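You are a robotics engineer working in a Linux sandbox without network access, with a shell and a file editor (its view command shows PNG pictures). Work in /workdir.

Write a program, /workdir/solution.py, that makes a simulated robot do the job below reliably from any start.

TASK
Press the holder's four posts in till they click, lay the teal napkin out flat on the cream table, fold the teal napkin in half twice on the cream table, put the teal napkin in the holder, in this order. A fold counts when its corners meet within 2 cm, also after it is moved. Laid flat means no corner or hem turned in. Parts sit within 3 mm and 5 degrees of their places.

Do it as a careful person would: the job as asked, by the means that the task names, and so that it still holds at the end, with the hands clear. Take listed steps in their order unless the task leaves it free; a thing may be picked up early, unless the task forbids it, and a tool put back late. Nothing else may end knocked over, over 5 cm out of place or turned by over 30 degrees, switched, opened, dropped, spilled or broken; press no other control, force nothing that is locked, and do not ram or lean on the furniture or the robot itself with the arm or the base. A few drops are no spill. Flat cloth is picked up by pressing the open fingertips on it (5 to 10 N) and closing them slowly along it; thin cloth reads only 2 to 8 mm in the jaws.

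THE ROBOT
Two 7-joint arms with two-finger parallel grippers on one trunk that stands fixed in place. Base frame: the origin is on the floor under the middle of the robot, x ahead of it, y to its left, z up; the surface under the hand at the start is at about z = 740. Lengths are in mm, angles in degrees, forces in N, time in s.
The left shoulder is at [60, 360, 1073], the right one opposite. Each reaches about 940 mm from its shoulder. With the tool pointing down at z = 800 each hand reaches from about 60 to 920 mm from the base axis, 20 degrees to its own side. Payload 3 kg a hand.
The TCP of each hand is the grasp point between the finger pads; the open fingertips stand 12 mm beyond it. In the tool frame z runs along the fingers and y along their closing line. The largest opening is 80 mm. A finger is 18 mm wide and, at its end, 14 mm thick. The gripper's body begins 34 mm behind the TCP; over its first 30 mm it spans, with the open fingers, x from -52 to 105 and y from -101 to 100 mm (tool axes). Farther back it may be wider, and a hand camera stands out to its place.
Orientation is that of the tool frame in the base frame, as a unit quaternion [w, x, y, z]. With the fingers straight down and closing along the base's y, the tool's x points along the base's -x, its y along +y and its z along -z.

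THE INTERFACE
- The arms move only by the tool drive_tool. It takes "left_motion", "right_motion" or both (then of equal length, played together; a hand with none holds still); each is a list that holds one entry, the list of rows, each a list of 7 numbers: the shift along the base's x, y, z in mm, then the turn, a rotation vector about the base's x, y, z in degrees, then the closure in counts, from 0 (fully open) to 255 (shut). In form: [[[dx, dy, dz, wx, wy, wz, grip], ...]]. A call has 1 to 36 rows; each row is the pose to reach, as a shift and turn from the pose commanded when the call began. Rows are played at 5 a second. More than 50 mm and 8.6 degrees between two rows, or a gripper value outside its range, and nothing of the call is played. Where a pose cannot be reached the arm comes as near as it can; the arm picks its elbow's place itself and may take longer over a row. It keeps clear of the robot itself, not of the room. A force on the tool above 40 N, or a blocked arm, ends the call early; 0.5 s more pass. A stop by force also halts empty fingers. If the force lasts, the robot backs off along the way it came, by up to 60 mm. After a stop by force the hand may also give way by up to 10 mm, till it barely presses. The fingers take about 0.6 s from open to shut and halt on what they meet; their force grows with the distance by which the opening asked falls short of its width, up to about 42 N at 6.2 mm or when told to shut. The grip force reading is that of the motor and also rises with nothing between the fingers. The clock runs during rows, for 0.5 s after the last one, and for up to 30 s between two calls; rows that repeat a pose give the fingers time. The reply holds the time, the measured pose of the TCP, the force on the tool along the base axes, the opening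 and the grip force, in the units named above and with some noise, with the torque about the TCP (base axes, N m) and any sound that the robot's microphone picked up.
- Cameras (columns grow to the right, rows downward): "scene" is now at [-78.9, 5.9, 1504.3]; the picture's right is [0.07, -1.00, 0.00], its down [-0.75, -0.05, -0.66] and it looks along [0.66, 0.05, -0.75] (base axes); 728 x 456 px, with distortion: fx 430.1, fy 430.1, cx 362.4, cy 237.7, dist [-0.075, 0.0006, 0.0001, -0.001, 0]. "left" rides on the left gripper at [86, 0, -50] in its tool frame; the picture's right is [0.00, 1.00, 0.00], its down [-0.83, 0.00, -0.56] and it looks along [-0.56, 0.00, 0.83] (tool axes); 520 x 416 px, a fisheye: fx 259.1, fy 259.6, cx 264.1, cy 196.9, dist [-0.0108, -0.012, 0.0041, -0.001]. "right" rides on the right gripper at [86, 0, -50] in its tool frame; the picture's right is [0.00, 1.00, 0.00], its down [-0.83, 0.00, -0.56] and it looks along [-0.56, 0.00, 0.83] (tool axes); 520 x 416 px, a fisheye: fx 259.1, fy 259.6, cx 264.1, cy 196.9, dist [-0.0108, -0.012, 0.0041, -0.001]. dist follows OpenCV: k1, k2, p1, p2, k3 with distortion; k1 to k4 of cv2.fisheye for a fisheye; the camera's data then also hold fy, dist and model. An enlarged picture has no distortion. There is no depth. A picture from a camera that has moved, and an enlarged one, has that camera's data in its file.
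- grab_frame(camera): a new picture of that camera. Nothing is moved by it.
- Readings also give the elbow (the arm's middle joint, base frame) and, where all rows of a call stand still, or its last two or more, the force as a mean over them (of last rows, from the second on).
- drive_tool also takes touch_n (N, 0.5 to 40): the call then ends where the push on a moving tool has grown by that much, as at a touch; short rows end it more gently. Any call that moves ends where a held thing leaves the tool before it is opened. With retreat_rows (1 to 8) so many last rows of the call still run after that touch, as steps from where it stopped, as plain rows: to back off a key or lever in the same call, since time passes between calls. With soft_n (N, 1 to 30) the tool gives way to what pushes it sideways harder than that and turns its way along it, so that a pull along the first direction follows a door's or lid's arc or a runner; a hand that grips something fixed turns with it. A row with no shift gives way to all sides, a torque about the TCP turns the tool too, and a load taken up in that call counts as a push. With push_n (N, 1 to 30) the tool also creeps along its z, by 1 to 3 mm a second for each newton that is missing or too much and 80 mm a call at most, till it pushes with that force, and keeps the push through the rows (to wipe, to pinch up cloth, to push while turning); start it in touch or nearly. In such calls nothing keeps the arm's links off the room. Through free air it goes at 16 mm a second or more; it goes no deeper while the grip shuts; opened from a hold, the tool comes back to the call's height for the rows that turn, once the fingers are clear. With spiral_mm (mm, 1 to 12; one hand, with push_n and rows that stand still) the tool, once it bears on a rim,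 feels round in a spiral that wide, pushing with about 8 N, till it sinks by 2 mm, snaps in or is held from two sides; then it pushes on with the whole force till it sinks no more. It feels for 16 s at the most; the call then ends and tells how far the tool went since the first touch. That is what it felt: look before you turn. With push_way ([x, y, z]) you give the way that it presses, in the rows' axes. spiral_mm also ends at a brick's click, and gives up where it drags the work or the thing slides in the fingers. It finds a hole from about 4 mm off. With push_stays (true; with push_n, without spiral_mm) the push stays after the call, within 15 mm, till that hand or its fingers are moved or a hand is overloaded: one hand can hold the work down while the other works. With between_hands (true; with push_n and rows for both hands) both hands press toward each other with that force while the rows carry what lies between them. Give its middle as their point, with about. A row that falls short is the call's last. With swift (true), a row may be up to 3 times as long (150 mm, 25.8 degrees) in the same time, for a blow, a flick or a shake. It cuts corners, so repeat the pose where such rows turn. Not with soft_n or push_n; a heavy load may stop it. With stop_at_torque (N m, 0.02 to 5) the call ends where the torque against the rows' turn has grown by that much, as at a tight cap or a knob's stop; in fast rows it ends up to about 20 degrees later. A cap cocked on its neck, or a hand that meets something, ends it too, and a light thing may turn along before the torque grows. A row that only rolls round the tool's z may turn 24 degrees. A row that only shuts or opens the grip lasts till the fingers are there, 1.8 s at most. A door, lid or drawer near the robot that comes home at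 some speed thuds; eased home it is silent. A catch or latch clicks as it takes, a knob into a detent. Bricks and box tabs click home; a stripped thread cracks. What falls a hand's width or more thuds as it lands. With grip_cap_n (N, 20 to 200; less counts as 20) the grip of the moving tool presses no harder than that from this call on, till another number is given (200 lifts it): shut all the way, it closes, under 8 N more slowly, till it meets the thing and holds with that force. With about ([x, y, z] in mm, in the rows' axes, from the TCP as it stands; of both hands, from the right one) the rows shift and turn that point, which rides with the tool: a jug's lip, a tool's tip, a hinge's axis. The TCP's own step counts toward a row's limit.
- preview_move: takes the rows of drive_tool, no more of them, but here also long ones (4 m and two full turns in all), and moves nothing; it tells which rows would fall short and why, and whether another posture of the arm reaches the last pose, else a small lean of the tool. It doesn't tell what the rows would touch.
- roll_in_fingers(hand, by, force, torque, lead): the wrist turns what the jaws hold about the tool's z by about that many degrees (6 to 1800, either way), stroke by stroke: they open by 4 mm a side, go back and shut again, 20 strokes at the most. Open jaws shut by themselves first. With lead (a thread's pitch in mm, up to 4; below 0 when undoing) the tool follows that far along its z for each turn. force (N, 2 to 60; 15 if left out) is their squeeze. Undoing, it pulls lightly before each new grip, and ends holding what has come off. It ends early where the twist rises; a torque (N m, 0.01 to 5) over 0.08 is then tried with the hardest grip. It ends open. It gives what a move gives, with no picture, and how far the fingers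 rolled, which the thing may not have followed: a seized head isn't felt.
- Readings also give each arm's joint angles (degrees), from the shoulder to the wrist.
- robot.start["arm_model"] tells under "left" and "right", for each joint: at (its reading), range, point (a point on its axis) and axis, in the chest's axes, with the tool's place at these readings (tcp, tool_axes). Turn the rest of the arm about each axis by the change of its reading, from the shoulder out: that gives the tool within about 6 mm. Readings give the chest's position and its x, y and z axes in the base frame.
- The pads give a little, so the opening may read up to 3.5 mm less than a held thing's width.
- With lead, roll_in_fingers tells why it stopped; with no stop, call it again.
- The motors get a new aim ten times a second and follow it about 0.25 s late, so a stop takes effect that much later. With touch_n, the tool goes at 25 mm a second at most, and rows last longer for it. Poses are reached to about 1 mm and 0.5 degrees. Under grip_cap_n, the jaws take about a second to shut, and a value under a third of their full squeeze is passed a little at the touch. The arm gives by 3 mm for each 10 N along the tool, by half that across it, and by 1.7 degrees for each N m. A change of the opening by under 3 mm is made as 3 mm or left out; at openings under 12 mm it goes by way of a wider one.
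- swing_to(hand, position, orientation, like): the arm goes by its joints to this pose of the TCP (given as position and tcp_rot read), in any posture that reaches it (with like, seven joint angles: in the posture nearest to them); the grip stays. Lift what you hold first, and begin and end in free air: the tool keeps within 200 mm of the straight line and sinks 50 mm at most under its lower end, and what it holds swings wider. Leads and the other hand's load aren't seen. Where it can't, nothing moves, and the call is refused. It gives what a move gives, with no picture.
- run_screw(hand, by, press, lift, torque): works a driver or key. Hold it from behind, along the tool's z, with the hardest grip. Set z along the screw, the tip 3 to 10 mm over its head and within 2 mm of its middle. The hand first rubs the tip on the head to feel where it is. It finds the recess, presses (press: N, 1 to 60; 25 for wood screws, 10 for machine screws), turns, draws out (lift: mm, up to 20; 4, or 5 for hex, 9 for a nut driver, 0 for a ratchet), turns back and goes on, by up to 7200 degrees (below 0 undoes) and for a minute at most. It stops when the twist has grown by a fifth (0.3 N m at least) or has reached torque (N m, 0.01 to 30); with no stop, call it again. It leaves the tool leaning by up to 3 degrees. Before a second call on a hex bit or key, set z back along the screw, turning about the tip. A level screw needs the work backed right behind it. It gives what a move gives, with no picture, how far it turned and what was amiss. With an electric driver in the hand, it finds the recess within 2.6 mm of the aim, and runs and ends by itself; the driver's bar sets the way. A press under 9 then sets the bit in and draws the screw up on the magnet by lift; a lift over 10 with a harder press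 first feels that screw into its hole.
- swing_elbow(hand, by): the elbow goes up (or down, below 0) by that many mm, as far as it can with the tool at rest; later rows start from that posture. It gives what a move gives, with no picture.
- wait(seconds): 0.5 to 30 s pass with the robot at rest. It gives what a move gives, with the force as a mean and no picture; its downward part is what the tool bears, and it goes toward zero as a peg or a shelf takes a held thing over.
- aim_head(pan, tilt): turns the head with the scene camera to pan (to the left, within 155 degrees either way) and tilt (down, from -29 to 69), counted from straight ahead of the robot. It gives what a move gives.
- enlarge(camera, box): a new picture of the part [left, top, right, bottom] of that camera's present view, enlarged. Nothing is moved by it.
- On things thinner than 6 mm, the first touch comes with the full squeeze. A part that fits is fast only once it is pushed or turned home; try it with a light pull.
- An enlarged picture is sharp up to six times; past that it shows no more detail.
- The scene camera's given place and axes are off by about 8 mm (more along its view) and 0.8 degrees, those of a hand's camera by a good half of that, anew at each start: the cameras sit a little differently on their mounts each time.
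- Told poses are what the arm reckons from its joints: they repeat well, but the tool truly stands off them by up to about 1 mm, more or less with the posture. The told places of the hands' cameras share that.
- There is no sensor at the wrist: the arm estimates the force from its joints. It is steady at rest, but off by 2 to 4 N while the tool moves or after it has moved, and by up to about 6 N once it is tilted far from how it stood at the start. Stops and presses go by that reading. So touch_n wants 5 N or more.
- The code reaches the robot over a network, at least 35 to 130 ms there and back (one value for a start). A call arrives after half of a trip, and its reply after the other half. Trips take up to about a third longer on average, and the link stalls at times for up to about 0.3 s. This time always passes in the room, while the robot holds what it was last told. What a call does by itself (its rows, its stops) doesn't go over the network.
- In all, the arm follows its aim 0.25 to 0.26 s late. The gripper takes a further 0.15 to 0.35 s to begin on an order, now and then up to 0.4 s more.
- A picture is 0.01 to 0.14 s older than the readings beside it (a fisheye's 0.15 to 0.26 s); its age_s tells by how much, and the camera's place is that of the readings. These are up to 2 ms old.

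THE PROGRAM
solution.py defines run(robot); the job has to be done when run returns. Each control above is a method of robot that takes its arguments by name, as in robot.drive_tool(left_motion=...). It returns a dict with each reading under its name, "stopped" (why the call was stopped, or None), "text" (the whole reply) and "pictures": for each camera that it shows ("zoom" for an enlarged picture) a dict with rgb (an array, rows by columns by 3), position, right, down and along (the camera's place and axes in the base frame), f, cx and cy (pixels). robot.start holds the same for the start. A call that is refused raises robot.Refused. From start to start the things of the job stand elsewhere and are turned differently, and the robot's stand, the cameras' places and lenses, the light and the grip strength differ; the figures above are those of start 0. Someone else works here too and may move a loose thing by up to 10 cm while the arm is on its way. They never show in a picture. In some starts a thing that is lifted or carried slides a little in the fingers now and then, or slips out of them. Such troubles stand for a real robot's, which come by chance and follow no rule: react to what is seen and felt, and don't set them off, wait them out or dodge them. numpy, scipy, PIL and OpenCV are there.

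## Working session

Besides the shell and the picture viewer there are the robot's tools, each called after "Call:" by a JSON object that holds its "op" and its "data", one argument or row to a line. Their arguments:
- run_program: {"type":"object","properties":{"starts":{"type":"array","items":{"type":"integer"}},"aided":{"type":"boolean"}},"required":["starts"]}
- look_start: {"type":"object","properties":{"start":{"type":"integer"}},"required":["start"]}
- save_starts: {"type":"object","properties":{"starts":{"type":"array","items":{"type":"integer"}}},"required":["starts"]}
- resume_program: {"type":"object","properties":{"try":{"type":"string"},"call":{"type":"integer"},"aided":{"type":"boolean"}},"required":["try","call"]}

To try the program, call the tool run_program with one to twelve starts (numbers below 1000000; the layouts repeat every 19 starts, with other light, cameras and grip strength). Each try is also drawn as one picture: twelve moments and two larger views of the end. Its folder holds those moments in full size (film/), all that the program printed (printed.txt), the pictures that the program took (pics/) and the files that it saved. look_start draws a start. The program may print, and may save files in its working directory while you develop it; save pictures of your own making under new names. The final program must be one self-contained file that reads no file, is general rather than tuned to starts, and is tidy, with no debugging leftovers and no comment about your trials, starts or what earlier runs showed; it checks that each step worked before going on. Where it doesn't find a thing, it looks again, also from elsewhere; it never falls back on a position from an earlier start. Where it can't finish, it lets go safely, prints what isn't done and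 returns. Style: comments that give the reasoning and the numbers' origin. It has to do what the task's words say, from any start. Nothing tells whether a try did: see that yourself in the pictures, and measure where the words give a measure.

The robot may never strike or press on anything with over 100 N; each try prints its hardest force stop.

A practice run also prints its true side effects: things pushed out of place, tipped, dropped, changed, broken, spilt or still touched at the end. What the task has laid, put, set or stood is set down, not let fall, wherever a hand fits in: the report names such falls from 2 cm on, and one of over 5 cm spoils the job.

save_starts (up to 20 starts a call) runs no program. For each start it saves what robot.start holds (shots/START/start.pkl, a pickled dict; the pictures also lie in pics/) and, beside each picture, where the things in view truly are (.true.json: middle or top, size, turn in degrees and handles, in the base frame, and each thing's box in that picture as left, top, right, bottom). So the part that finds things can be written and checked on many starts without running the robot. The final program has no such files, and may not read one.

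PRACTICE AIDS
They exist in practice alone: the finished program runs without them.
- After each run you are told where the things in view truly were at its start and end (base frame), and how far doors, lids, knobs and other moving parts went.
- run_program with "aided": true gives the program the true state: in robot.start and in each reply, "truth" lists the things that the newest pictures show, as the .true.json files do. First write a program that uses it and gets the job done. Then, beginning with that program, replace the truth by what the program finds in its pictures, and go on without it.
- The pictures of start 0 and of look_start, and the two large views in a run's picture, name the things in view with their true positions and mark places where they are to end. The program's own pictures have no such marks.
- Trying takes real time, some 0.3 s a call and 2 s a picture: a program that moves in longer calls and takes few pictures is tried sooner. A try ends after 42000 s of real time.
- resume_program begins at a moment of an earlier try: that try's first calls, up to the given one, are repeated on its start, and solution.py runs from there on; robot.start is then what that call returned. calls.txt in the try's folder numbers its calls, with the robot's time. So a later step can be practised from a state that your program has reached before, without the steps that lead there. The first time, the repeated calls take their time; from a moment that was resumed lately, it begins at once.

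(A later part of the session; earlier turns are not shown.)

```bash
cd /workdir; cat src/f_cloth.py
```

```text
# ---- Handling cloth ----

PINCH_JAWS = 44.0           # narrower jaws raise no ridge in a cloth this stiff
PINCH_PUSH = 7.0            # the task gives 5 to 10 N
HEM_INSET, HEM_FOOT = 4.0, 11.0     # a hem is held so far in from it, with so much beyond the outer finger
EDGE_INSET = {"left": 27.0, "right": 17.0}     # from an edge's ends; the corners are at the left one
EDGE_JAWS = {2: 52.0, 4: 66.0}      # by the number of layers; a shorter span would not buckle
LAYER = 0.67                # the cloth's thickness
HOLDING = 0.9               # one layer reads about 1.8 in the jaws, empty ones up to 0.7
TOUCH_Z = TABLE_Z + TIP     # the TCP with the fingertips on the table
OVER_POSTS = 835.0          # the TCP with the fingertips 10 mm over a post
# A brush, as (way out from a corner's tip, fingertips over the table): low to draw out a ruck,
# then higher to turn a standing flap of 16 mm over by its tip, and down on that flap.
BRUSH = ((-52, 4.5), (-26, 4.5), (-12, 9), (6, 9), (6, 1.5))


class Pinch:
    """Where open jaws come down on the cloth, and the angle across which they close, give or take `slack`.

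    The hand shifts by `sweep` as they close; at half the jaws' width one finger stands still and the other rakes.
    If that one is on the bare table, `step` is the thickness of the cloth under the first.
    """

    def __init__(self, place, angle, jaws=PINCH_JAWS, sweep=(0.0, 0.0), slack=0, step=0.0, tilts=(0, 6, -6, 12, -15, 22, -28)):
        self.place, self.angle, self.jaws, self.slack = np.array(place), angle, jaws, slack
        self.sweep, self.step, self.tilts = np.array(sweep), step, tilts

    def roll(self, opening):
        """The lean that keeps both fingertips down at that opening."""
        return math.degrees(self.step / (max(opening, 12.0) + FINGER[1])) * unit(self.sweep)


def hem_pinch(corner, inward, along):
    """Rakes a single corner along its hem, so that no more than a short foot is left beyond the fingers."""
    return Pinch(corner + HEM_INSET * inward + (PINCH_JAWS / 2 + HEM_FOOT) * along, angle_of(inward),
                 sweep=PINCH_JAWS / 2 * along)


def edge_pinch(corner, inward, along, layers):
    """Pushes the edge of several layers up against a finger that pins them; a pinch on top would take only one."""
    jaws, inset = EDGE_JAWS[layers], EDGE_INSET["left" if along[1] < 0 else "right"]
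    return Pinch(corner + (jaws / 2 - 6) * inward + inset * along, angle_of(along), jaws, jaws / 2 * inward,
                 step=LAYER * layers, tilts=range(-5, 21, 5))


class Hold:
    """The hands that hold the cloth, moving as one body; its angle is square to the line between them."""

    def __init__(self, poses, angle=0.0):
        places = [poses[hand].p[:2] for hand in HANDS if hand in poses]
        self.middle, self.gap = np.mean(places, 0), dist(places[0], places[-1])
        self.angle = wrap(angle_of(places[0] - places[-1]) - 90) if len(poses) == 2 else angle
        self.yaws = {hand: pose.yaw - self.angle for hand, pose in poses.items()}
        # Hands that stand close keep their lean along that line, which holds their wrists apart.
        self.splays = {hand: pose.lean @ heading(self.angle + 90) if 0 < self.gap < 220 else 0.0 for hand, pose in poses.items()}

    def poses(self, middle, z, angle):
        """The hands' poses there, leaning along that angle as little as their reach allows; or None."""
        ahead = heading(angle)
        places = {hand: middle + SIDE[hand] * self.gap / 2 * left_of(ahead) for hand in self.yaws}
        # Where a wrist runs out of turn, it twists the cloth a little.
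        yaws = {hand: np.clip(np.clip(yaw + angle, *(bearing(hand, places[hand]) + 0.99 * np.array(ROLL_RANGE[hand]))),
                              yaw + angle - 20, yaw + angle + 20) for hand, yaw in self.yaws.items()}
        for lean in (0, 8, -8, 16, -16, 24, -24, 32, 40, 48, 56):
            poses = {hand: Pose(at(places[hand], z), yaws[hand], lean * ahead + self.splays[hand] * left_of(ahead))
                     for hand in places}
            if all(reaches(hand, pose) for hand, pose in poses.items()):
                return poses
        return None

    def lift_way(self, middle, z, angle):
        """Up by 200 mm at the most, and on in an even turn to that place."""
        low = min(z, TOUCH_Z + 200)
        return [self.poses(self.middle + t * (middle - self.middle), low + t * (z - low),
                           self.angle + t * (angle - self.angle)) for t in np.linspace(0, 1, 5)]


def shifted(poses, shifts):
    """The hands' poses, each shifted level. Hands that stand close keep their gap, or the arms would dodge each other."""
    hold = Hold(poses)
    if 0 < hold.gap < 175:
        line = left_of(heading(hold.angle))
        mean = np.mean([shift @ line for shift in shifts.values()])
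        shifts = {hand: shift + (mean - shift @ line) * line for hand, shift in shifts.items()}
    return {hand: pose.moved(at(shifts[hand], 0)) for hand, pose in poses.items()}


class Hands:
    """Pinches, carries and lets go of the napkin."""

    def __init__(self, room):
        self.room, self.rig = room, room.rig
        self.pinches = {}
        self.raked = {}     # to which side of its heading each hand has raked: 1, -1, or 0 for a plain pinch

    # -- planning --

    @staticmethod
    def apart(poses):
        """Whether the hands' bodies keep 8 mm between them, and the wrists as much as the robot wants."""
        if len(poses) == 2 and dist(*(pose.p - 150 * pose.rot[:, 2] for pose in poses)) < 180:
            return False
        body = np.vstack([np.reshape(np.meshgrid(*map(np.linspace, low, high, (4, 9, 3))), (3, -1)).T
                          for low, high in HAND_BOXES])
        return all(np.linalg.norm(own - np.clip(own, low, high), axis=1).min() > 8
                   for own in ((one.p + body @ one.rot.T - other.p) @ other.rot for one, other in itertools.permutations(poses, 2))
                   for low, high in HAND_BOXES)

    def stances(self, hand, pinch):
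        """(cost, pose) of the best ways in which a hand can make that pinch."""
        out = []
        for turn in range(-pinch.slack, pinch.slack + 1, 30):
            for half in range(-2, 3):
                yaw = wrap(pinch.angle, 180) + turn + 180 * half
                poses = (tilted(at(pinch.place, self.room.level_at(pinch.place) + dip(tilt)), yaw, tilt)
                         for tilt in pinch.tilts)
                # With the wrist nearly straight the arm misjudges its push, by as much as 60 N.
                poses = (pose for pose in poses if self.room.clear(hand, pose, pinch.jaws)
                         and wrist_bend(hand, pose) > (24 if pinch.slack else 18))
                out += [(0.3 * abs(turn) + abs(pose.tilt) ** 1.1 + 0.1 * abs(yaw - bearing(hand, pinch.place))
                         + 20 * (wrist_bend(hand, pose) < 24), pose)
                        for pose in itertools.islice(poses, 1 if pinch.slack else None)]
        return sorted(out, key=lambda option: option[0])[:7 if pinch.slack else None]

    def approach(self, poses):
        """The way to over those poses; the wrists do their turning while the hands are still far apart."""
        def between(hand, along, turned):
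            start, end = self.rig.pose(hand), poses[hand].at_height(TRAVEL_Z + 30)
            turn = start.blend(end, turned)
            return Pose(start.blend(end, along).p, turn.yaw, turn.lean)

        return [{hand: between(hand, *shares) for hand in poses} for shares in ((0.3, 0.5), (0.6, 1), (1, 1))]

    def plan(self, pinches, route):
        """The best poses for {hand: pinch} from which `route` finds the hold a clear way; or None."""
        options = itertools.product(*(self.stances(hand, pinch) for hand, pinch in pinches.items()))
        previews = 0
        for option in sorted(options, key=lambda option: sum(cost for cost, _ in option)):
            poses = {hand: pose for hand, (_, pose) in zip(pinches, option)}
            way = self.apart(list(poses.values())) and route(Hold(poses))
            if way and all(way) and all(self.room.clear(hand, pose, 0.0) for stop in way for hand, pose in stop.items()):
                if self.rig.can_follow(self.approach(poses) + [poses] + way):
                    return poses
                previews += 1
                if previews == 3:
                    break
        return None

    # -- moving --

    def holds(self, hand):
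        return self.rig.width(hand) > HOLDING

    def poses(self, hands=None):
        return {hand: self.rig.pose(hand) for hand in hands or self.pinches}

    def shift(self, by, hands=None, **options):
        return self.rig.go({hand: pose.moved(by) for hand, pose in self.poses(hands).items()}, **options)

    def hover(self, pinches, poses):
        """Takes the open hands to over their poses; False if they didn't get there."""
        self.pinches = pinches
        jaws = max(pinch.jaws for pinch in pinches.values())
        way = self.approach(poses)
        self.rig.follow({h: [stop[h] for stop in way] + [pose.at_height(TRAVEL_Z)] for h, pose in poses.items()},
                        speed=225, opening=jaws, rest=1)
        for hand in poses:
            self.room.mind_elbow(hand)
        return all(dist(self.rig.pose(h).p, pose.at_height(TRAVEL_Z).p) < 8 for h, pose in poses.items())

    def descend(self, poses, jaws=None):
        """Comes down to those poses; from a post's height on by touch, since things may have been moved."""
        self.rig.go({h: pose.at_height(max(min(self.rig.pose(h).p[2], OVER_POSTS), pose.p[2] + 20)) for h, pose in poses.items()},
                    speed=150, opening=jaws)
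        self.rig.go(poses, speed=40, touch_n=12)

    def press(self, force, hands):
        """Lets the hands creep down till they push with that force."""
        for _ in range(5):
            self.rig.play({h: [(self.rig.pose(h), self.rig.opening[h])] * 5 for h in hands}, push_n=force, push_way=STRAIGHT_DOWN)
            if min(self.rig.force(hand)[2] for hand in hands) > 0.7 * force:
                break

    def work_jaws(self, opening, shifts, push=0.0):
        """Takes the jaws evenly to an opening while each hand of {hand: shift} shifts level, with that push if any.

        A fingertip that moves on the bare table may judder, which reads as a push and ends the call; then it goes on.
        """
        starts, done = {hand: self.rig.opening[hand] for hand in shifts}, dict.fromkeys(shifts, 0.0)

        def row(hand, pose, t):
            gaps = [starts[hand] + share * (opening - starts[hand]) for share in (done[hand], t)]
            roll = self.pinches[hand].roll(min(gaps)) - self.pinches[hand].roll(gaps[0])
            return Pose(pose.p + at((t - done[hand]) * shifts[hand], 0), pose.yaw, pose.lean + roll), gaps[1]

        for _ in range(5):
            rows = max(2, round(10 * (1 - min(done.values()))))
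            steps = {h: [row(h, pose, t) for t in [*np.linspace(done[h], 1, rows + 1)[1:], 1, 1]]
                     for h, pose in self.poses(shifts).items()}
            if not self.rig.play(steps, **(dict(push_n=push, push_way=STRAIGHT_DOWN) if push else {}))["stopped"]:
                break
            for hand in shifts:
                done[hand] = np.clip((self.rig.width(hand) - starts[hand]) / (opening - starts[hand]), 0, 1)
                self.rig.opening[hand] = self.rig.width(hand) if self.rig.width(hand) > 12 else opening
            if push:
                self.press(push, shifts)

    def pinch(self, poses, jaws=None):
        """From above, presses the fingers on the cloth, closes them and lifts a little; True if all hold."""
        pinches = {hand: self.pinches[hand] for hand in poses}
        self.raked.update({h: round(unit(pinches[h].sweep) @ heading(pose.yaw + 90)) for h, pose in poses.items()})
        self.descend({h: Pose(pose.p + 10 * UP, pose.yaw, pose.lean + pinches[h].roll(pinches[h].jaws))
                      for h, pose in poses.items()}, jaws)
        l0 = [self.rig.pose(h).lean for h in poses]  # DEV
        self.press(PINCH_PUSH, poses)
        off = [np.r_[self.rig.pose(h).p[2] - poses[h].p[2], self.rig.pose(h).lean - l] for h, l in zip(poses, l0)]; f = [self.rig.force(h)[2] for h in poses]  # DEV
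        self.work_jaws(0.0, {h: pinch.sweep for h, pinch in pinches.items()}, PINCH_PUSH)
        self.rig.go({h: Pose(self.rig.pose(h).p + 20 * UP, pose.yaw, pose.lean) for h, pose in poses.items()}, speed=60)
        log("  pinch", *poses.values(), "off", *off, "F", np.array(f), "w", [self.rig.width(h) for h in poses], "t", self.rig.now["time_s"])  # DEV
        return all(map(self.holds, poses))

    def carry(self, way, speed, rest=1):
        """Takes the hands through a list of {hand: pose}; True if they get to its end and still hold.

        A call ends early where a hand loses its hold or an elbow has to dodge, so it goes on from there.
        """
        way = list(filter(None, way))
        for _ in range(4):
            way = [self.poses()] + way
            reply = self.rig.follow({h: [poses[h] for poses in way[1:]] for h in self.pinches}, speed, rest=rest)
            now = self.poses()
            if all(dist(now[h].p, way[-1][h].p) < 8 for h in now):
                return all(map(self.holds, now))
            log("  short", now, [l for l in reply["text"].splitlines() if "out of reach" in l])  # DEV
            if "blocked" in str(reply["stopped"]):
                self.rig.raise_elbow("left")
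            elif max(np.linalg.norm(self.rig.force(hand)) for hand in now) > 25:
                break
            detours = [sum(dist(a[h].p, now[h].p) + dist(now[h].p, b[h].p) - dist(a[h].p, b[h].p) for h in now)
                       for a, b in zip(way, way[1:])]
            way = way[int(np.argmin(detours)) + 1:]
        return False

    def draw_taut(self, most, ease):
        """Parts the hands slowly till the cloth pulls, and eases off, or till they are `most` apart."""
        hold = Hold(self.poses())

        def part(by, **options):
            way = at(left_of(heading(hold.angle)) * by / 2, 0)
            return self.rig.go({h: pose.moved(SIDE[h] * way) for h, pose in self.poses().items()}, **options)

        if len(self.pinches) == 2 and hold.gap < most and part(most - hold.gap, speed=14, touch_n=6)["stopped"]:
            f = [self.rig.force(h)[1] for h in HANDS]  # DEV
            part(-ease, speed=40)
            log("  taut", round(hold.gap), round(Hold(self.poses()).gap), np.array(f), np.array([self.rig.force(h)[1] for h in HANDS]))  # DEV

    def set_down(self):
        """Where a carry has ended early, takes the cloth down to the middle of the lane."""
        if any(self.holds(h) and pose.p[2] > self.room.level_at(pose.p) + TIP + 40 for h, pose in self.poses().items()):
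            hold = Hold(self.poses())
            log("  set down", self.poses())  # DEV
            high = max(TRAVEL_Z, *(pose.p[2] for pose in self.poses().values()))
            spot = np.array([self.room.table[0] - 20, self.room.lane])
            self.carry([hold.poses(hold.middle, high, hold.angle), hold.poses(spot - [60, 0], high, hold.angle / 2),
                        hold.poses(spot, OVER_POSTS, 0)], 120)
            if all(pose.p[2] < OVER_POSTS + 10 for pose in self.poses().values()):
                self.descend({h: pose.at_height(TOUCH_Z + 14) for h, pose in self.poses().items()})

    def rise(self):
        self.shift(40 * UP, speed=70)
        self.rig.go({h: pose.at_height(max(pose.p[2], TRAVEL_Z + 55)) for h, pose in self.poses().items()})

    def let_go(self, way=-1):
        """Opens the jaws and rises. After a rake the finger that stood still does so again; with `way` 1, the other."""
        self.set_down()
        jaws = min(FULL_OPEN, 14 + max(pinch.jaws for pinch in self.pinches.values()))
        self.work_jaws(jaws, {h: way * self.raked[h] * jaws / 2 * heading(pose.yaw + 90) for h, pose in self.poses().items()})
        self.rise()

    def iron_out(self):
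        """From 30 mm up, lays a held hem down and draws its corners out under the outer fingers.

        The hands come down inward, so the feet beyond the fingers trail and cannot tuck under.
        """
        line = left_of(heading(Hold(self.poses()).angle))
        self.rig.go({h: Pose(at(pose.p[:2] - SIDE[h] * 12 * line, TOUCH_Z + 6), pose.yaw, pose.lean)
                     for h, pose in self.poses().items()}, speed=40)
        self.press(4.0, HANDS)
        probe(self, "down")  # DEV
        jaws = PINCH_JAWS + HEM_FOOT + 3
        self.work_jaws(jaws, {h: SIDE[h] * (12 + jaws / 2) * line for h in HANDS}, 4.0)
        self.rise()

    def heap_aside(self, outline, avoid):
        """Lifts the napkin by a pinch near its middle, but off the places to avoid, and heaps it on open table."""
        spot = self.room.open_spot(130.0)

        def route(hold):
            return [hold.poses(place, TOUCH_Z + z, 0) for place, z in
                    ((hold.middle, 150), (hold.middle, 350), (spot - [50, 0], 350), (spot, 150), (spot + [40, 0], 25))]

        places = [place for place in Chart(outline.middle, 120.0, 20.0).grid(0)[..., :2].reshape(-1, 2)
                  if outline.depth(place) > 20 and all(dist(place, other) > 45 for other in avoid)]
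        for place, hand in itertools.product(sorted(places, key=lambda place: dist(place, outline.middle)), HANDS):
            pinches = {hand: Pinch(place, 0, 56.0, slack=90)}
            poses = self.plan(pinches, route)
            if poses:
                if self.hover(pinches, poses) and self.pinch(poses):
                    self.carry(route(Hold(self.poses())), 120)
                return self.let_go()

    def stroke(self, place, out):
        """(hand, poses) of a brush outward over a corner, begun with the camera over that corner; or None."""
        strokes = []
        for hand, tilt, turn in itertools.product(HANDS, (0, 12, -15, -28), range(-180, 181, 30)):
            way = [tilted(at(place + step * out, TABLE_Z + dip(tilt) + gap), bearing(hand, place) + turn, tilt)
                   for step, gap in BRUSH]
            if all(self.room.clear(hand, pose, 0.0) for pose in (way[0], way[-1])) and reaches(hand, way[0].at_height(TRAVEL_Z + 55)):
                cost = abs(tilt) + 15 * heading(way[0].yaw) @ out + 0.05 * abs(turn) - 10 * SIDE[hand] * out[1]
                strokes.append((cost, hand, way))
        return min(strokes, key=lambda stroke: stroke[0])[1:] if strokes else None

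    def brush(self, hand, way):
        """Makes that stroke with shut fingers, and rests on the corner, since a crease gives slowly."""
        self.descend({hand: way[0]}, 0.0)
        self.rig.follow({hand: way[1:]}, speed=25, rest=8, touch_n=12)
        self.shift(25 * UP, [hand], speed=80)
```

```bash
cd /workdir; cat src/a_core.py src/h_main.py src/zdev.py src/build.py
```

```text
import contextlib
import functools
import itertools
import math

import cv2
import numpy as np
from scipy import ndimage, optimize, stats
from scipy.spatial.transform import Rotation
import time, pickle, json  # DEV
np.set_printoptions(precision=1, suppress=True, linewidth=200)  # DEV
def log(*a): open("log.txt", "a").write(" ".join(str(x) for x in a) + "\n")  # DEV

# Lengths are in mm, angles in degrees, forces in N; places are in the base frame.

# ---- The robot, from its description ----
HANDS = ("left", "right")
OTHER = {"left": "right", "right": "left"}
SIDE = {"left": 1.0, "right": -1.0}
SHOULDER = {"left": np.array([60.0, 360.0, 1073.0]), "right": np.array([60.0, -360.0, 1073.0])}
DOWN = np.diag([-1.0, 1.0, -1.0])   # fingers down, hand camera toward the robot
UP = np.array([0.0, 0.0, 1.0])
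FULL_OPEN = 80.0
TIP = 12.0                          # the fingertips stand this far beyond the TCP
FINGER = (18.0, 14.0)               # a fingertip's width and thickness
WRIST_BACK, WRIST_OFF = 207.0, 88.0  # the wrist's middle from the TCP (arm model)
UPPER_ARM, FOREARM = 327.0, 393.0   # (arm model)
ELBOW_MAX_Y = 388.0                 # the elbow bulges by 95 mm, and the wall on the left may stand at 515
ARM_MAX, ARM_MIN = 690.0, 245.0     # shoulder to wrist: 719 stretched, 225 folded, less a margin
ROLL_RANGE = {"left": (-195.0, 105.0), "right": (-105.0, 195.0)}  # last joint, less 14 degrees
MAX_ROWS = 36

TABLE_Z = 740.0


class Trouble(Exception):
    """A step has failed in a way that trying again does not mend."""


# ---- Geometry ----

def unit(v):
    v = np.asarray(v, float)
    return v / max(np.linalg.norm(v), 1e-9)


def heading(deg):
    """The level unit vector at that angle from the base's x."""
    return np.array([math.cos(math.radians(deg)), math.sin(math.radians(deg))])


def angle_of(v):
    return math.degrees(math.atan2(v[1], v[0]))


def wrap(deg, period=360.0):
    return (deg + period / 2) % period - period / 2


def left_of(v):
    return np.array([-v[1], v[0]])


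def at(xy, z):
    return np.array([xy[0], xy[1], z], float)


def dist(a, b):
    return float(np.linalg.norm(np.asarray(a, float) - np.asarray(b, float)))


def placed(points, pose):
    """Points of a thing's own plane in the base frame; its pose is (x, y, angle)."""
    u = heading(pose[2])
    return np.asarray(pose[:2]) + np.asarray(points, float) @ np.array([u, left_of(u)])


def own_places(points, pose):
    """The other way round: places of the base frame in a thing's own plane."""
    return placed(np.asarray(points)[..., :2] - pose[:2], (0, 0, -pose[2]))


def rectangle(length, width):
    return np.array([[-1, -1], [1, -1], [1, 1], [-1, 1]]) * [length / 2, width / 2]


class Pose:
    """A tool pose: the TCP, a yaw about the vertical and a lean.

    At yaw 0 the hand camera looks along +x and the jaws close along y. The
    lean is a level vector: the fingers point that way by its length in degrees.
    Blending these numbers never winds the wrist the long way round.
    """

    def __init__(self, p, yaw=0.0, lean=(0.0, 0.0)):
        self.p, self.yaw, self.lean = np.array(p, float), float(yaw), np.array(lean, float)

    @property
    def rot(self):
        swing, turn = (cv2.Rodrigues(np.radians(v))[0] for v in ([self.lean[1], -self.lean[0], 0], [0, 0, self.yaw]))
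        return swing @ turn @ DOWN

    def moved(self, shift):
        return Pose(self.p + shift, self.yaw, self.lean)

    @property
    def tilt(self):
        return float(self.lean @ heading(self.yaw))

    def at_height(self, z):
        return Pose(at(self.p, z), self.yaw, self.lean)

    def blend(self, other, t):
        return Pose(self.p + t * (other.p - self.p), self.yaw + t * (other.yaw - self.yaw),
                    self.lean + t * (other.lean - self.lean))
    def __repr__(self): return f"<{self.p} yaw {self.yaw:.0f} lean {self.lean}>"  # DEV


def tilted(p, yaw, tilt):
    """A pose tilted about the jaws' closing line, so both fingertips stay level; above 0 the camera dips."""
    return Pose(p, yaw, tilt * heading(yaw))


def dip(tilt):
    """How far under the TCP a tilted finger's lowest edge lies."""
    return TIP * math.cos(math.radians(tilt)) + FINGER[0] / 2 * math.sin(math.radians(abs(tilt)))


def bearing(hand, p):
    """The direction from that hand's shoulder to a place."""
    return angle_of(np.asarray(p)[:2] - SHOULDER[hand][:2])


def wrist_of(hand, pose):
    z = pose.rot[:, 2]
    flange = pose.p - WRIST_BACK * z
    # The wrist's middle lies beside the tool's axis, toward the forearm, which comes from above.
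    back = SHOULDER[hand] + 150.0 * UP - flange
    return flange + WRIST_OFF * unit(back - (back @ z) * z)


def elbow_of(hand, wrist):
    """The elbow stands in the arm's upright plane; a hand drawn in sends it back and outward."""
    arm = wrist - SHOULDER[hand]
    length = np.linalg.norm(arm)
    rise = math.asin(arm[2] / length) + math.acos((UPPER_ARM ** 2 + length ** 2 - FOREARM ** 2) / (2 * UPPER_ARM * length))
    return SHOULDER[hand] + UPPER_ARM * at(math.cos(rise) * unit(arm[:2]), math.sin(rise))


def reaches(hand, pose, spare=0.0):
    """Whether the arm gets there with its last joint in range and its elbow off the wall on the left."""
    wrist, (low, high) = wrist_of(hand, pose), ROLL_RANGE[hand]
    if not (ARM_MIN + spare <= dist(wrist, SHOULDER[hand]) <= ARM_MAX - spare and low <= pose.yaw - bearing(hand, pose.p) <= high):
        return False
    # With the hand high and drawn in, the arm also swivels its elbow outward, by up to 50 mm.
    return hand == "right" or (elbow_of(hand, wrist)[1] < max(ELBOW_MAX_Y, wrist[1])
                               and dist(pose.p[:2], SHOULDER[hand][:2]) > np.interp(pose.p[2], (880, 900, 1000), (0, 300, 365)))


def wrist_bend(hand, pose):
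    """The angle between forearm and fingers at a pose within reach."""
    wrist = wrist_of(hand, pose)
    return math.degrees(math.acos(unit(wrist - elbow_of(hand, wrist)) @ pose.rot[:, 2]))


# ---- Cameras ----

class View:
    """A picture with its camera's place, corrected by a mount error (turn, shift in its axes)."""

    def __init__(self, picture, error=np.zeros(6)):
        self.picture, self.rgb = picture, picture["rgb"]
        told = np.array([picture["right"], picture["down"], picture["along"]], float).T
        told = Rotation.from_matrix(told).as_matrix()
        self.axes = told @ Rotation.from_rotvec(error[:3], degrees=True).as_matrix()
        self.eye = np.asarray(picture["position"], float) + told @ error[3:]
        self.focal = np.array([picture["f"], picture.get("fy", picture["f"])])
        self.middle = np.array([picture["cx"], picture["cy"]])
        self.size = np.array(self.rgb.shape[1::-1])

    def project(self, points):
        """The pixels of points (any shape ending in 3)."""
        c = (np.asarray(points, float) - self.eye) @ self.axes
        k, model = self.picture.get("dist"), self.picture.get("model")
        if model == "fisheye":
            r = np.maximum(np.hypot(c[..., 0], c[..., 1]), 1e-9)
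            t = np.arctan2(r, c[..., 2])
            bent = t * (1 + k[0] * t ** 2 + k[1] * t ** 4 + k[2] * t ** 6 + k[3] * t ** 8)
            xy = c[..., :2] * (np.where(t < 1.5, bent, 9.0) / r)[..., None]
        else:
            xy = c[..., :2] / np.maximum(c[..., 2:], 1.0)
            if model == "radial":
                x, y = np.clip(xy[..., 0], -1.5, 1.5), np.clip(xy[..., 1], -1.5, 1.5)
                r2 = x * x + y * y
                gain = 1 + k[0] * r2 + k[1] * r2 ** 2 + k[4] * r2 ** 3
                xy = np.stack([x * gain + 2 * k[2] * x * y + k[3] * (r2 + 2 * x * x),
                               y * gain + k[2] * (r2 + 2 * y * y) + 2 * k[3] * x * y], -1)
        return xy * self.focal + self.middle

    def rays(self, pixels):
        """Unit directions in the base frame through pixels (n by 2)."""
        xy = (np.asarray(pixels, float).reshape(-1, 1, 2) - self.middle) / self.focal
        k, model = self.picture.get("dist"), self.picture.get("model")
        if model == "fisheye":
            xy = cv2.fisheye.undistortPoints(xy, np.eye(3), np.asarray(k, float))
        elif model == "radial":
            xy = cv2.undistortPoints(xy, np.eye(3), np.asarray(k, float))
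        d = np.c_[xy.reshape(-1, 2), np.ones(len(xy))] @ self.axes.T
        return d / np.linalg.norm(d, axis=1, keepdims=True)

    def on_level(self, pixels, z):
        """Where the rays through pixels meet the level plane at height z (n by 2)."""
        d = self.rays(pixels)
        return (self.eye + d * ((z - self.eye[2]) / np.minimum(d[:, 2], -1e-3))[:, None])[:, :2]

    def sample(self, points, image=None):
        """The picture's values at points (rows by columns by 3); 0 outside the picture."""
        uv = self.project(points).astype(np.float32)
        return cv2.remap(self.rgb if image is None else image, uv[..., 0], uv[..., 1], cv2.INTER_LINEAR)


class Chart:
    """A level map seen from above, with x up and y to the left, `step` mm to a cell."""

    def __init__(self, centre, half, step):
        self.step = step
        self.origin = np.asarray(centre[:2], float) + half
        self.shape = tuple(np.round(np.ones(2) * 2 * half / step).astype(int) + 1)

    def places(self, cells):
        return self.origin - np.asarray(cells, float)[..., ::-1] * self.step

    def cells(self, places):
        """(column, row) of places."""
        return ((self.origin - np.asarray(places, float)[..., :2]) / self.step)[..., ::-1]

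    def grid(self, z):
        rows, cols = np.indices(self.shape)
        return np.dstack([self.places(np.dstack([cols, rows])), np.full(self.shape, float(z))])

    def mask(self, polygon):
        out = np.zeros(self.shape, np.uint8)
        cv2.fillPoly(out, [np.round(self.cells(polygon) * 16).astype(np.int32)], 1, shift=4)
        return out > 0


# ---- The robot's calls ----

class Rig:
    """Keeps the latest readings and turns poses into rows."""

    def __init__(self, robot):
        self.robot = robot
        self.now = dict(robot.start)
        self.opening = {h: self.width(h) if self.width(h) > 16 else 0.0 for h in HANDS}
        self.mount = {c: np.zeros(6) for c in ("scene",) + HANDS}
        self.clicks = 0

    def note(self, reply):
        self.now.update(reply)
        self.clicks += "snap" in str(reply.get("heard"))
        if reply.get("heard"): log("      heard", reply["heard"], self.now["time_s"])  # DEV
        if self.now["left_elbow"][1] > 410: log("      ELBOW", self.now["left_elbow"], self.pose("left"), self.now["left_joint angles"])  # DEV
        return reply

    def width(self, hand):
        return self.now[hand + "_width"]

    def force(self, hand):
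        return np.array(self.now[hand + "_wrist_force"], float)

    def rot(self, hand):
        w, x, y, z = self.now[hand + "_tcp_rot"]
        return Rotation.from_quat([x, y, z, w]).as_matrix()

    def pose(self, hand):
        rot, p = self.rot(hand), self.now[hand + "_position"]
        z = rot[:, 2]
        lean = unit(z[:2]) * math.degrees(math.acos(np.clip(-z[2], -1, 1)))
        yaw = angle_of((Pose(p, 0.0, lean).rot @ DOWN).T @ -rot[:, 0])
        middle = bearing(hand, p) + np.mean(ROLL_RANGE[hand])
        return Pose(p, middle + wrap(yaw - middle), lean)

    @staticmethod
    def rows(start, steps):
        """The rows for [(pose, opening), ...] from a start; their turns run on past half a turn."""
        rows, last = [], np.zeros(3)
        for pose, opening in steps:
            turn = Rotation.from_matrix(pose.rot @ start.rot.T).as_rotvec(degrees=True)
            last = min(turn, turn - 360 * unit(turn), key=lambda option: dist(option, last))
            rows.append([*map(float, pose.p - start.p), *map(float, last),
                         int(np.clip(round(255 * (1 - opening / FULL_OPEN)), 0, 255))])
        return rows

    def can_follow(self, way):
        """Whether the robot's own preview finds a list of {hand: pose} within reach and clear of itself."""
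        motions = {hand + "_motion": [self.rows(self.pose(hand), [(poses[hand], 0) for poses in way])]
                   for hand in way[0]}
        try:
            text = self.robot.preview_move(**motions)["text"]
        except self.robot.Refused:
            log("      preview refused")  # DEV
            return False
        if "fall short" in text: log("      preview", text.replace("\n", " | ")[:200])  # DEV
        return "fall short" not in text

    def play(self, steps, **options):
        """Plays {hand: [(pose, opening), ...]}; a stop ends it."""
        starts = {hand: self.pose(hand) for hand in steps}
        for first in range(0, len(next(iter(steps.values()))), MAX_ROWS):
            motions = {}
            for hand in steps:
                part = steps[hand][first:first + MAX_ROWS]
                motions[hand + "_motion"] = [self.rows(starts[hand], part)]
                starts[hand], self.opening[hand] = part[-1]
            reply = self.note(self.robot.drive_tool(**motions, **options))
            if reply["stopped"]:
                log("      stop:", reply["stopped"][:110], {h: self.pose(h) for h in steps})  # DEV
                break
        return reply

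    def follow(self, ways, speed=200.0, opening=None, rest=0, **options):
        """Takes the hands through {hand: [poses]} together, starting and ending gently."""
        ways = {h: [self.pose(h)] + list(w) for h, w in ways.items()}
        legs = len(next(iter(ways.values()))) - 1
        # Each leg's length in rows: five rows a second, at most 45 mm and 7.5 degrees a row.
        spans = [max(max(dist(w[i].p, w[i + 1].p) / min(speed / 5, 45.0),
                         math.hypot(w[i + 1].yaw - w[i].yaw, dist(w[i].lean, w[i + 1].lean)) / 7.0, 1e-3)
                     for w in ways.values()) for i in range(legs)]
        marks = np.r_[0.0, np.cumsum(spans)]
        count = math.ceil(marks[-1]) + (1 if marks[-1] > 1.5 else 0)
        steps = np.ones(count)
        steps[[0, -1]] = 0.5
        times = np.interp(np.cumsum(steps) / steps.sum() * marks[-1], marks, np.arange(legs + 1))
        rows = {}
        for hand, way in ways.items():
            gap = self.opening[hand] if opening is None else opening
            poses = [way[min(int(t), legs - 1)].blend(way[min(int(t), legs - 1) + 1], t - min(int(t), legs - 1))
                     for t in times]
            rows[hand] = [(pose, gap) for pose in poses + poses[-1:] * rest]
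        return self.play(rows, **options)

    def go(self, goals, **options):
        return self.follow({h: [pose] for h, pose in goals.items()}, **options)

    def set_jaws(self, hands, opening, rows=1, rest=2, **options):
        """Takes the jaws to that opening in so many rows, with the hands at rest."""
        return self.play({h: [(self.pose(h), w) for w in [*np.linspace(self.opening[h], opening, rows + 1)[1:]] + [opening] * rest]
                          for h in hands}, **options)

    def swing(self, hand, pose, joints):
        """Goes to a pose by the joints, to the posture nearest to those angles; by rows if that is refused."""
        x, y, z, w = map(float, Rotation.from_matrix(pose.rot).as_quat())
        try:
            self.note(self.robot.swing_to(hand=hand, position=pose.p.tolist(), orientation=[w, x, y, z],
                                          like=[float(angle) for angle in joints]))
        except self.robot.Refused:
            log("      swing refused")  # DEV
            self.go({hand: pose})

    def raise_elbow(self, hand):
        """Brings an elbow that has dodged outward back over its arm, if it can, with the tool at rest."""
        with contextlib.suppress(self.robot.Refused):
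            self.note(self.robot.swing_elbow(hand=hand, by=80.0))

    def wait(self, seconds):
        return self.note(self.robot.wait(seconds=seconds))

    def look(self, camera):
        picture = self.note(self.robot.grab_frame(camera=camera))["pictures"][camera]
        return View(picture, self.mount[camera])

    def enlarge(self, view, points):
        """The part of the head's present view that holds these points, enlarged."""
        pixels = view.project(points)
        box = np.r_[np.maximum(pixels.min(0), 0), np.minimum(pixels.max(0), view.size - 1)]
        reply = self.note(self.robot.enlarge(camera="scene", box=[int(v) for v in box]))
        return View(reply["pictures"]["zoom"], self.mount["scene"])
# DEV<


def devtruth(rig, name):
    t = rig.now.get("truth") or []
    t = t["things"] if isinstance(t, dict) else t
    return [(x.get("centre"), x.get("tilt"), x.get("yaw")) if "own_corners" not in x else (np.array(x["own_corners"]).astype(int).tolist(), x["lies_open"], x["top_z"]) for x in t if x["name"] == name]
# DEV>
# ---- The job ----

def run(robot):
    room = Room(robot)
    left_to_do = ["posts pressed in", "napkin laid flat, folded twice and put in the holder"]
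    try:
        if not (room.survey() or room.survey()):
            raise Trouble("the holder's holes could not be made out")
        Posts(room).run()
        left_to_do.pop(0)
        log("posts done", room.rig.now["time_s"])  # DEV
        Napkin(room).run()
        left_to_do.pop(0)
    except Trouble as trouble:
        print(f"Not done: {'; '.join(left_to_do)} ({trouble}).")
    if room.home is not None:
        room.slide_holder(room.home)
    room.park()
    Napkin(room).see("end", HOLDER_Z + 6)  # DEV
SAVED=[]
def nap(rig):
    t=rig.now.get('truth') or []; t=t['things'] if isinstance(t,dict) else t
    return next((x for x in t if x['name']=='teal napkin'),None)
def corners(rig):
    n=nap(rig); return None if n is None else np.array(n['own_corners'])
def keep(room,tag,v,camera='scene'):
    SAVED.append(dict(tag=tag,camera=camera,picture=v.picture,mount=room.rig.mount[camera],cream=room.cream[camera],truth=nap(room.rig),table=room.table,holder=room.holder,block=room.block))
    pickle.dump(SAVED,open('seen.pkl','wb'))
def dump_state(room):
    pickle.dump(dict(mount=room.rig.mount,cream=room.cream,table=room.table,holder=room.holder,block=room.block,home=room.home,lane=room.lane,seated=room.seated),open('state.pkl','wb'))
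def restore(room):
    import base64
    s=pickle.loads(base64.b64decode(STATE)); room.rig.mount.update(s.pop('mount')); room.__dict__.update(s); dump_state(room)
def told(rig):
    n=nap(rig)
    if n is None: return ''
    C=np.array(n['own_corners']); d=lambda i,j: round(dist(C[i],C[j]))
    return f"| open {n['lies_open']} top {n['top_z']:.0f} hems {d(0,1)} {d(1,2)} {d(2,3)} {d(3,0)} diag {d(0,2)} {d(1,3)} z {C[:,2].astype(int)}"
def centring(rig,poses,ahead,offset):
    C=corners(rig)
    if C is None: return ''
    C=C[:,:2]; s=C@ahead; lo,hi=C[s<s.mean()],C[s>=s.mean()]; a=left_of(ahead); out=[]
    for h,p in poses.items():
        f=lambda S: np.interp(p.p[:2]@a,*zip(*sorted((c@a,c@ahead) for c in S))) if np.ptp(S@a)>100 else (S@ahead).mean()
        out.append(round(float(p.p[:2]@ahead-(f(lo)+f(hi))/2),1))
    return out,'border ok' if (C[0]-C.mean(0))@offset>0 else 'BORDER WRONG'
HOLDERS=np.array([[604, -82], [653, -169], [452, -187], [489, -148], [570, -197], [602, -277], [557, -118], [490, -12], [662, -166], [627, -216], [660, -147], [669, -214], [530, -87], [694, -195], [519, -75], [468, -175], [546, -122], [789, -148], [729, -228]])
def K(room): return int(np.argmin(np.linalg.norm(HOLDERS-room.home[:2],axis=1)))
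def corner_truth(rig,view,place):
    C=corners(rig)
    if C is None: return ''
    k=int(np.argmin(np.linalg.norm(C[:,:2]-place,axis=1))); out=unit(C[k,:2]-C[:,:2].mean(0))
    return f"c{k} out {(C[k,:2]-place)@out:.0f} z {C[k,2]-740:.0f}"
def near_truth(rig,place,ahead,across):
    C=corners(rig)
    if C is None: return ''
    return [(k,round((c[:2]-place)@ahead),round((c[:2]-place)@across)) for k,c in enumerate(C) if dist(c[:2],place)<45 and c[2]<770]
def probe(H,tag):
    rig=H.rig
    if 'truth' not in rig.now: return
    for h in H.pinches: keep(H.room,tag,rig.look(h),h)
    C=corners(rig)
    if C is None: return
    hold=Hold(H.poses()); F=np.array([at(heading(hold.angle),0),at(heading(hold.angle+90),0),UP]); h=next(iter(H.pinches))
    log('  @'+tag,round(hold.gap),[rig.width(h) for h in H.pinches],[(F@(c-rig.pose(h).p)).round().astype(int).tolist() for c in C])
import sys,glob,re
# usage: build.py main_file [final]
parts=sorted(glob.glob('/workdir/src/[a-y]_*.py'))+[f'/workdir/src/{sys.argv[1]}']
final='final' in sys.argv
if not final: parts.insert(-1,'/workdir/src/zdev.py')
out=[]
for p in parts:
    t=open(p).read()
    if final:
        t=re.sub(r'(?ms)^[ ]*# DEV<\n.*?^[ ]*# DEV>\n','',t)
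        t=''.join(l for l in t.splitlines(True) if '# DEV' not in l)
    out.append(t.strip('\n')+'\n')
st=[a[6:] for a in sys.argv if a.startswith('state=')]
if st:
    import base64; out.append('STATE=%r\n'%base64.b64encode(open(f'/workdir/runs/{st[0]}/state.pkl','rb').read()))
src='\n\n'.join(out)
src=re.sub(r'\n{4,}','\n\n\n',src)
compile(src,'solution.py','exec')
open('/workdir/solution.py','w').write(src)
print(len(src.splitlines()),'lines')
```

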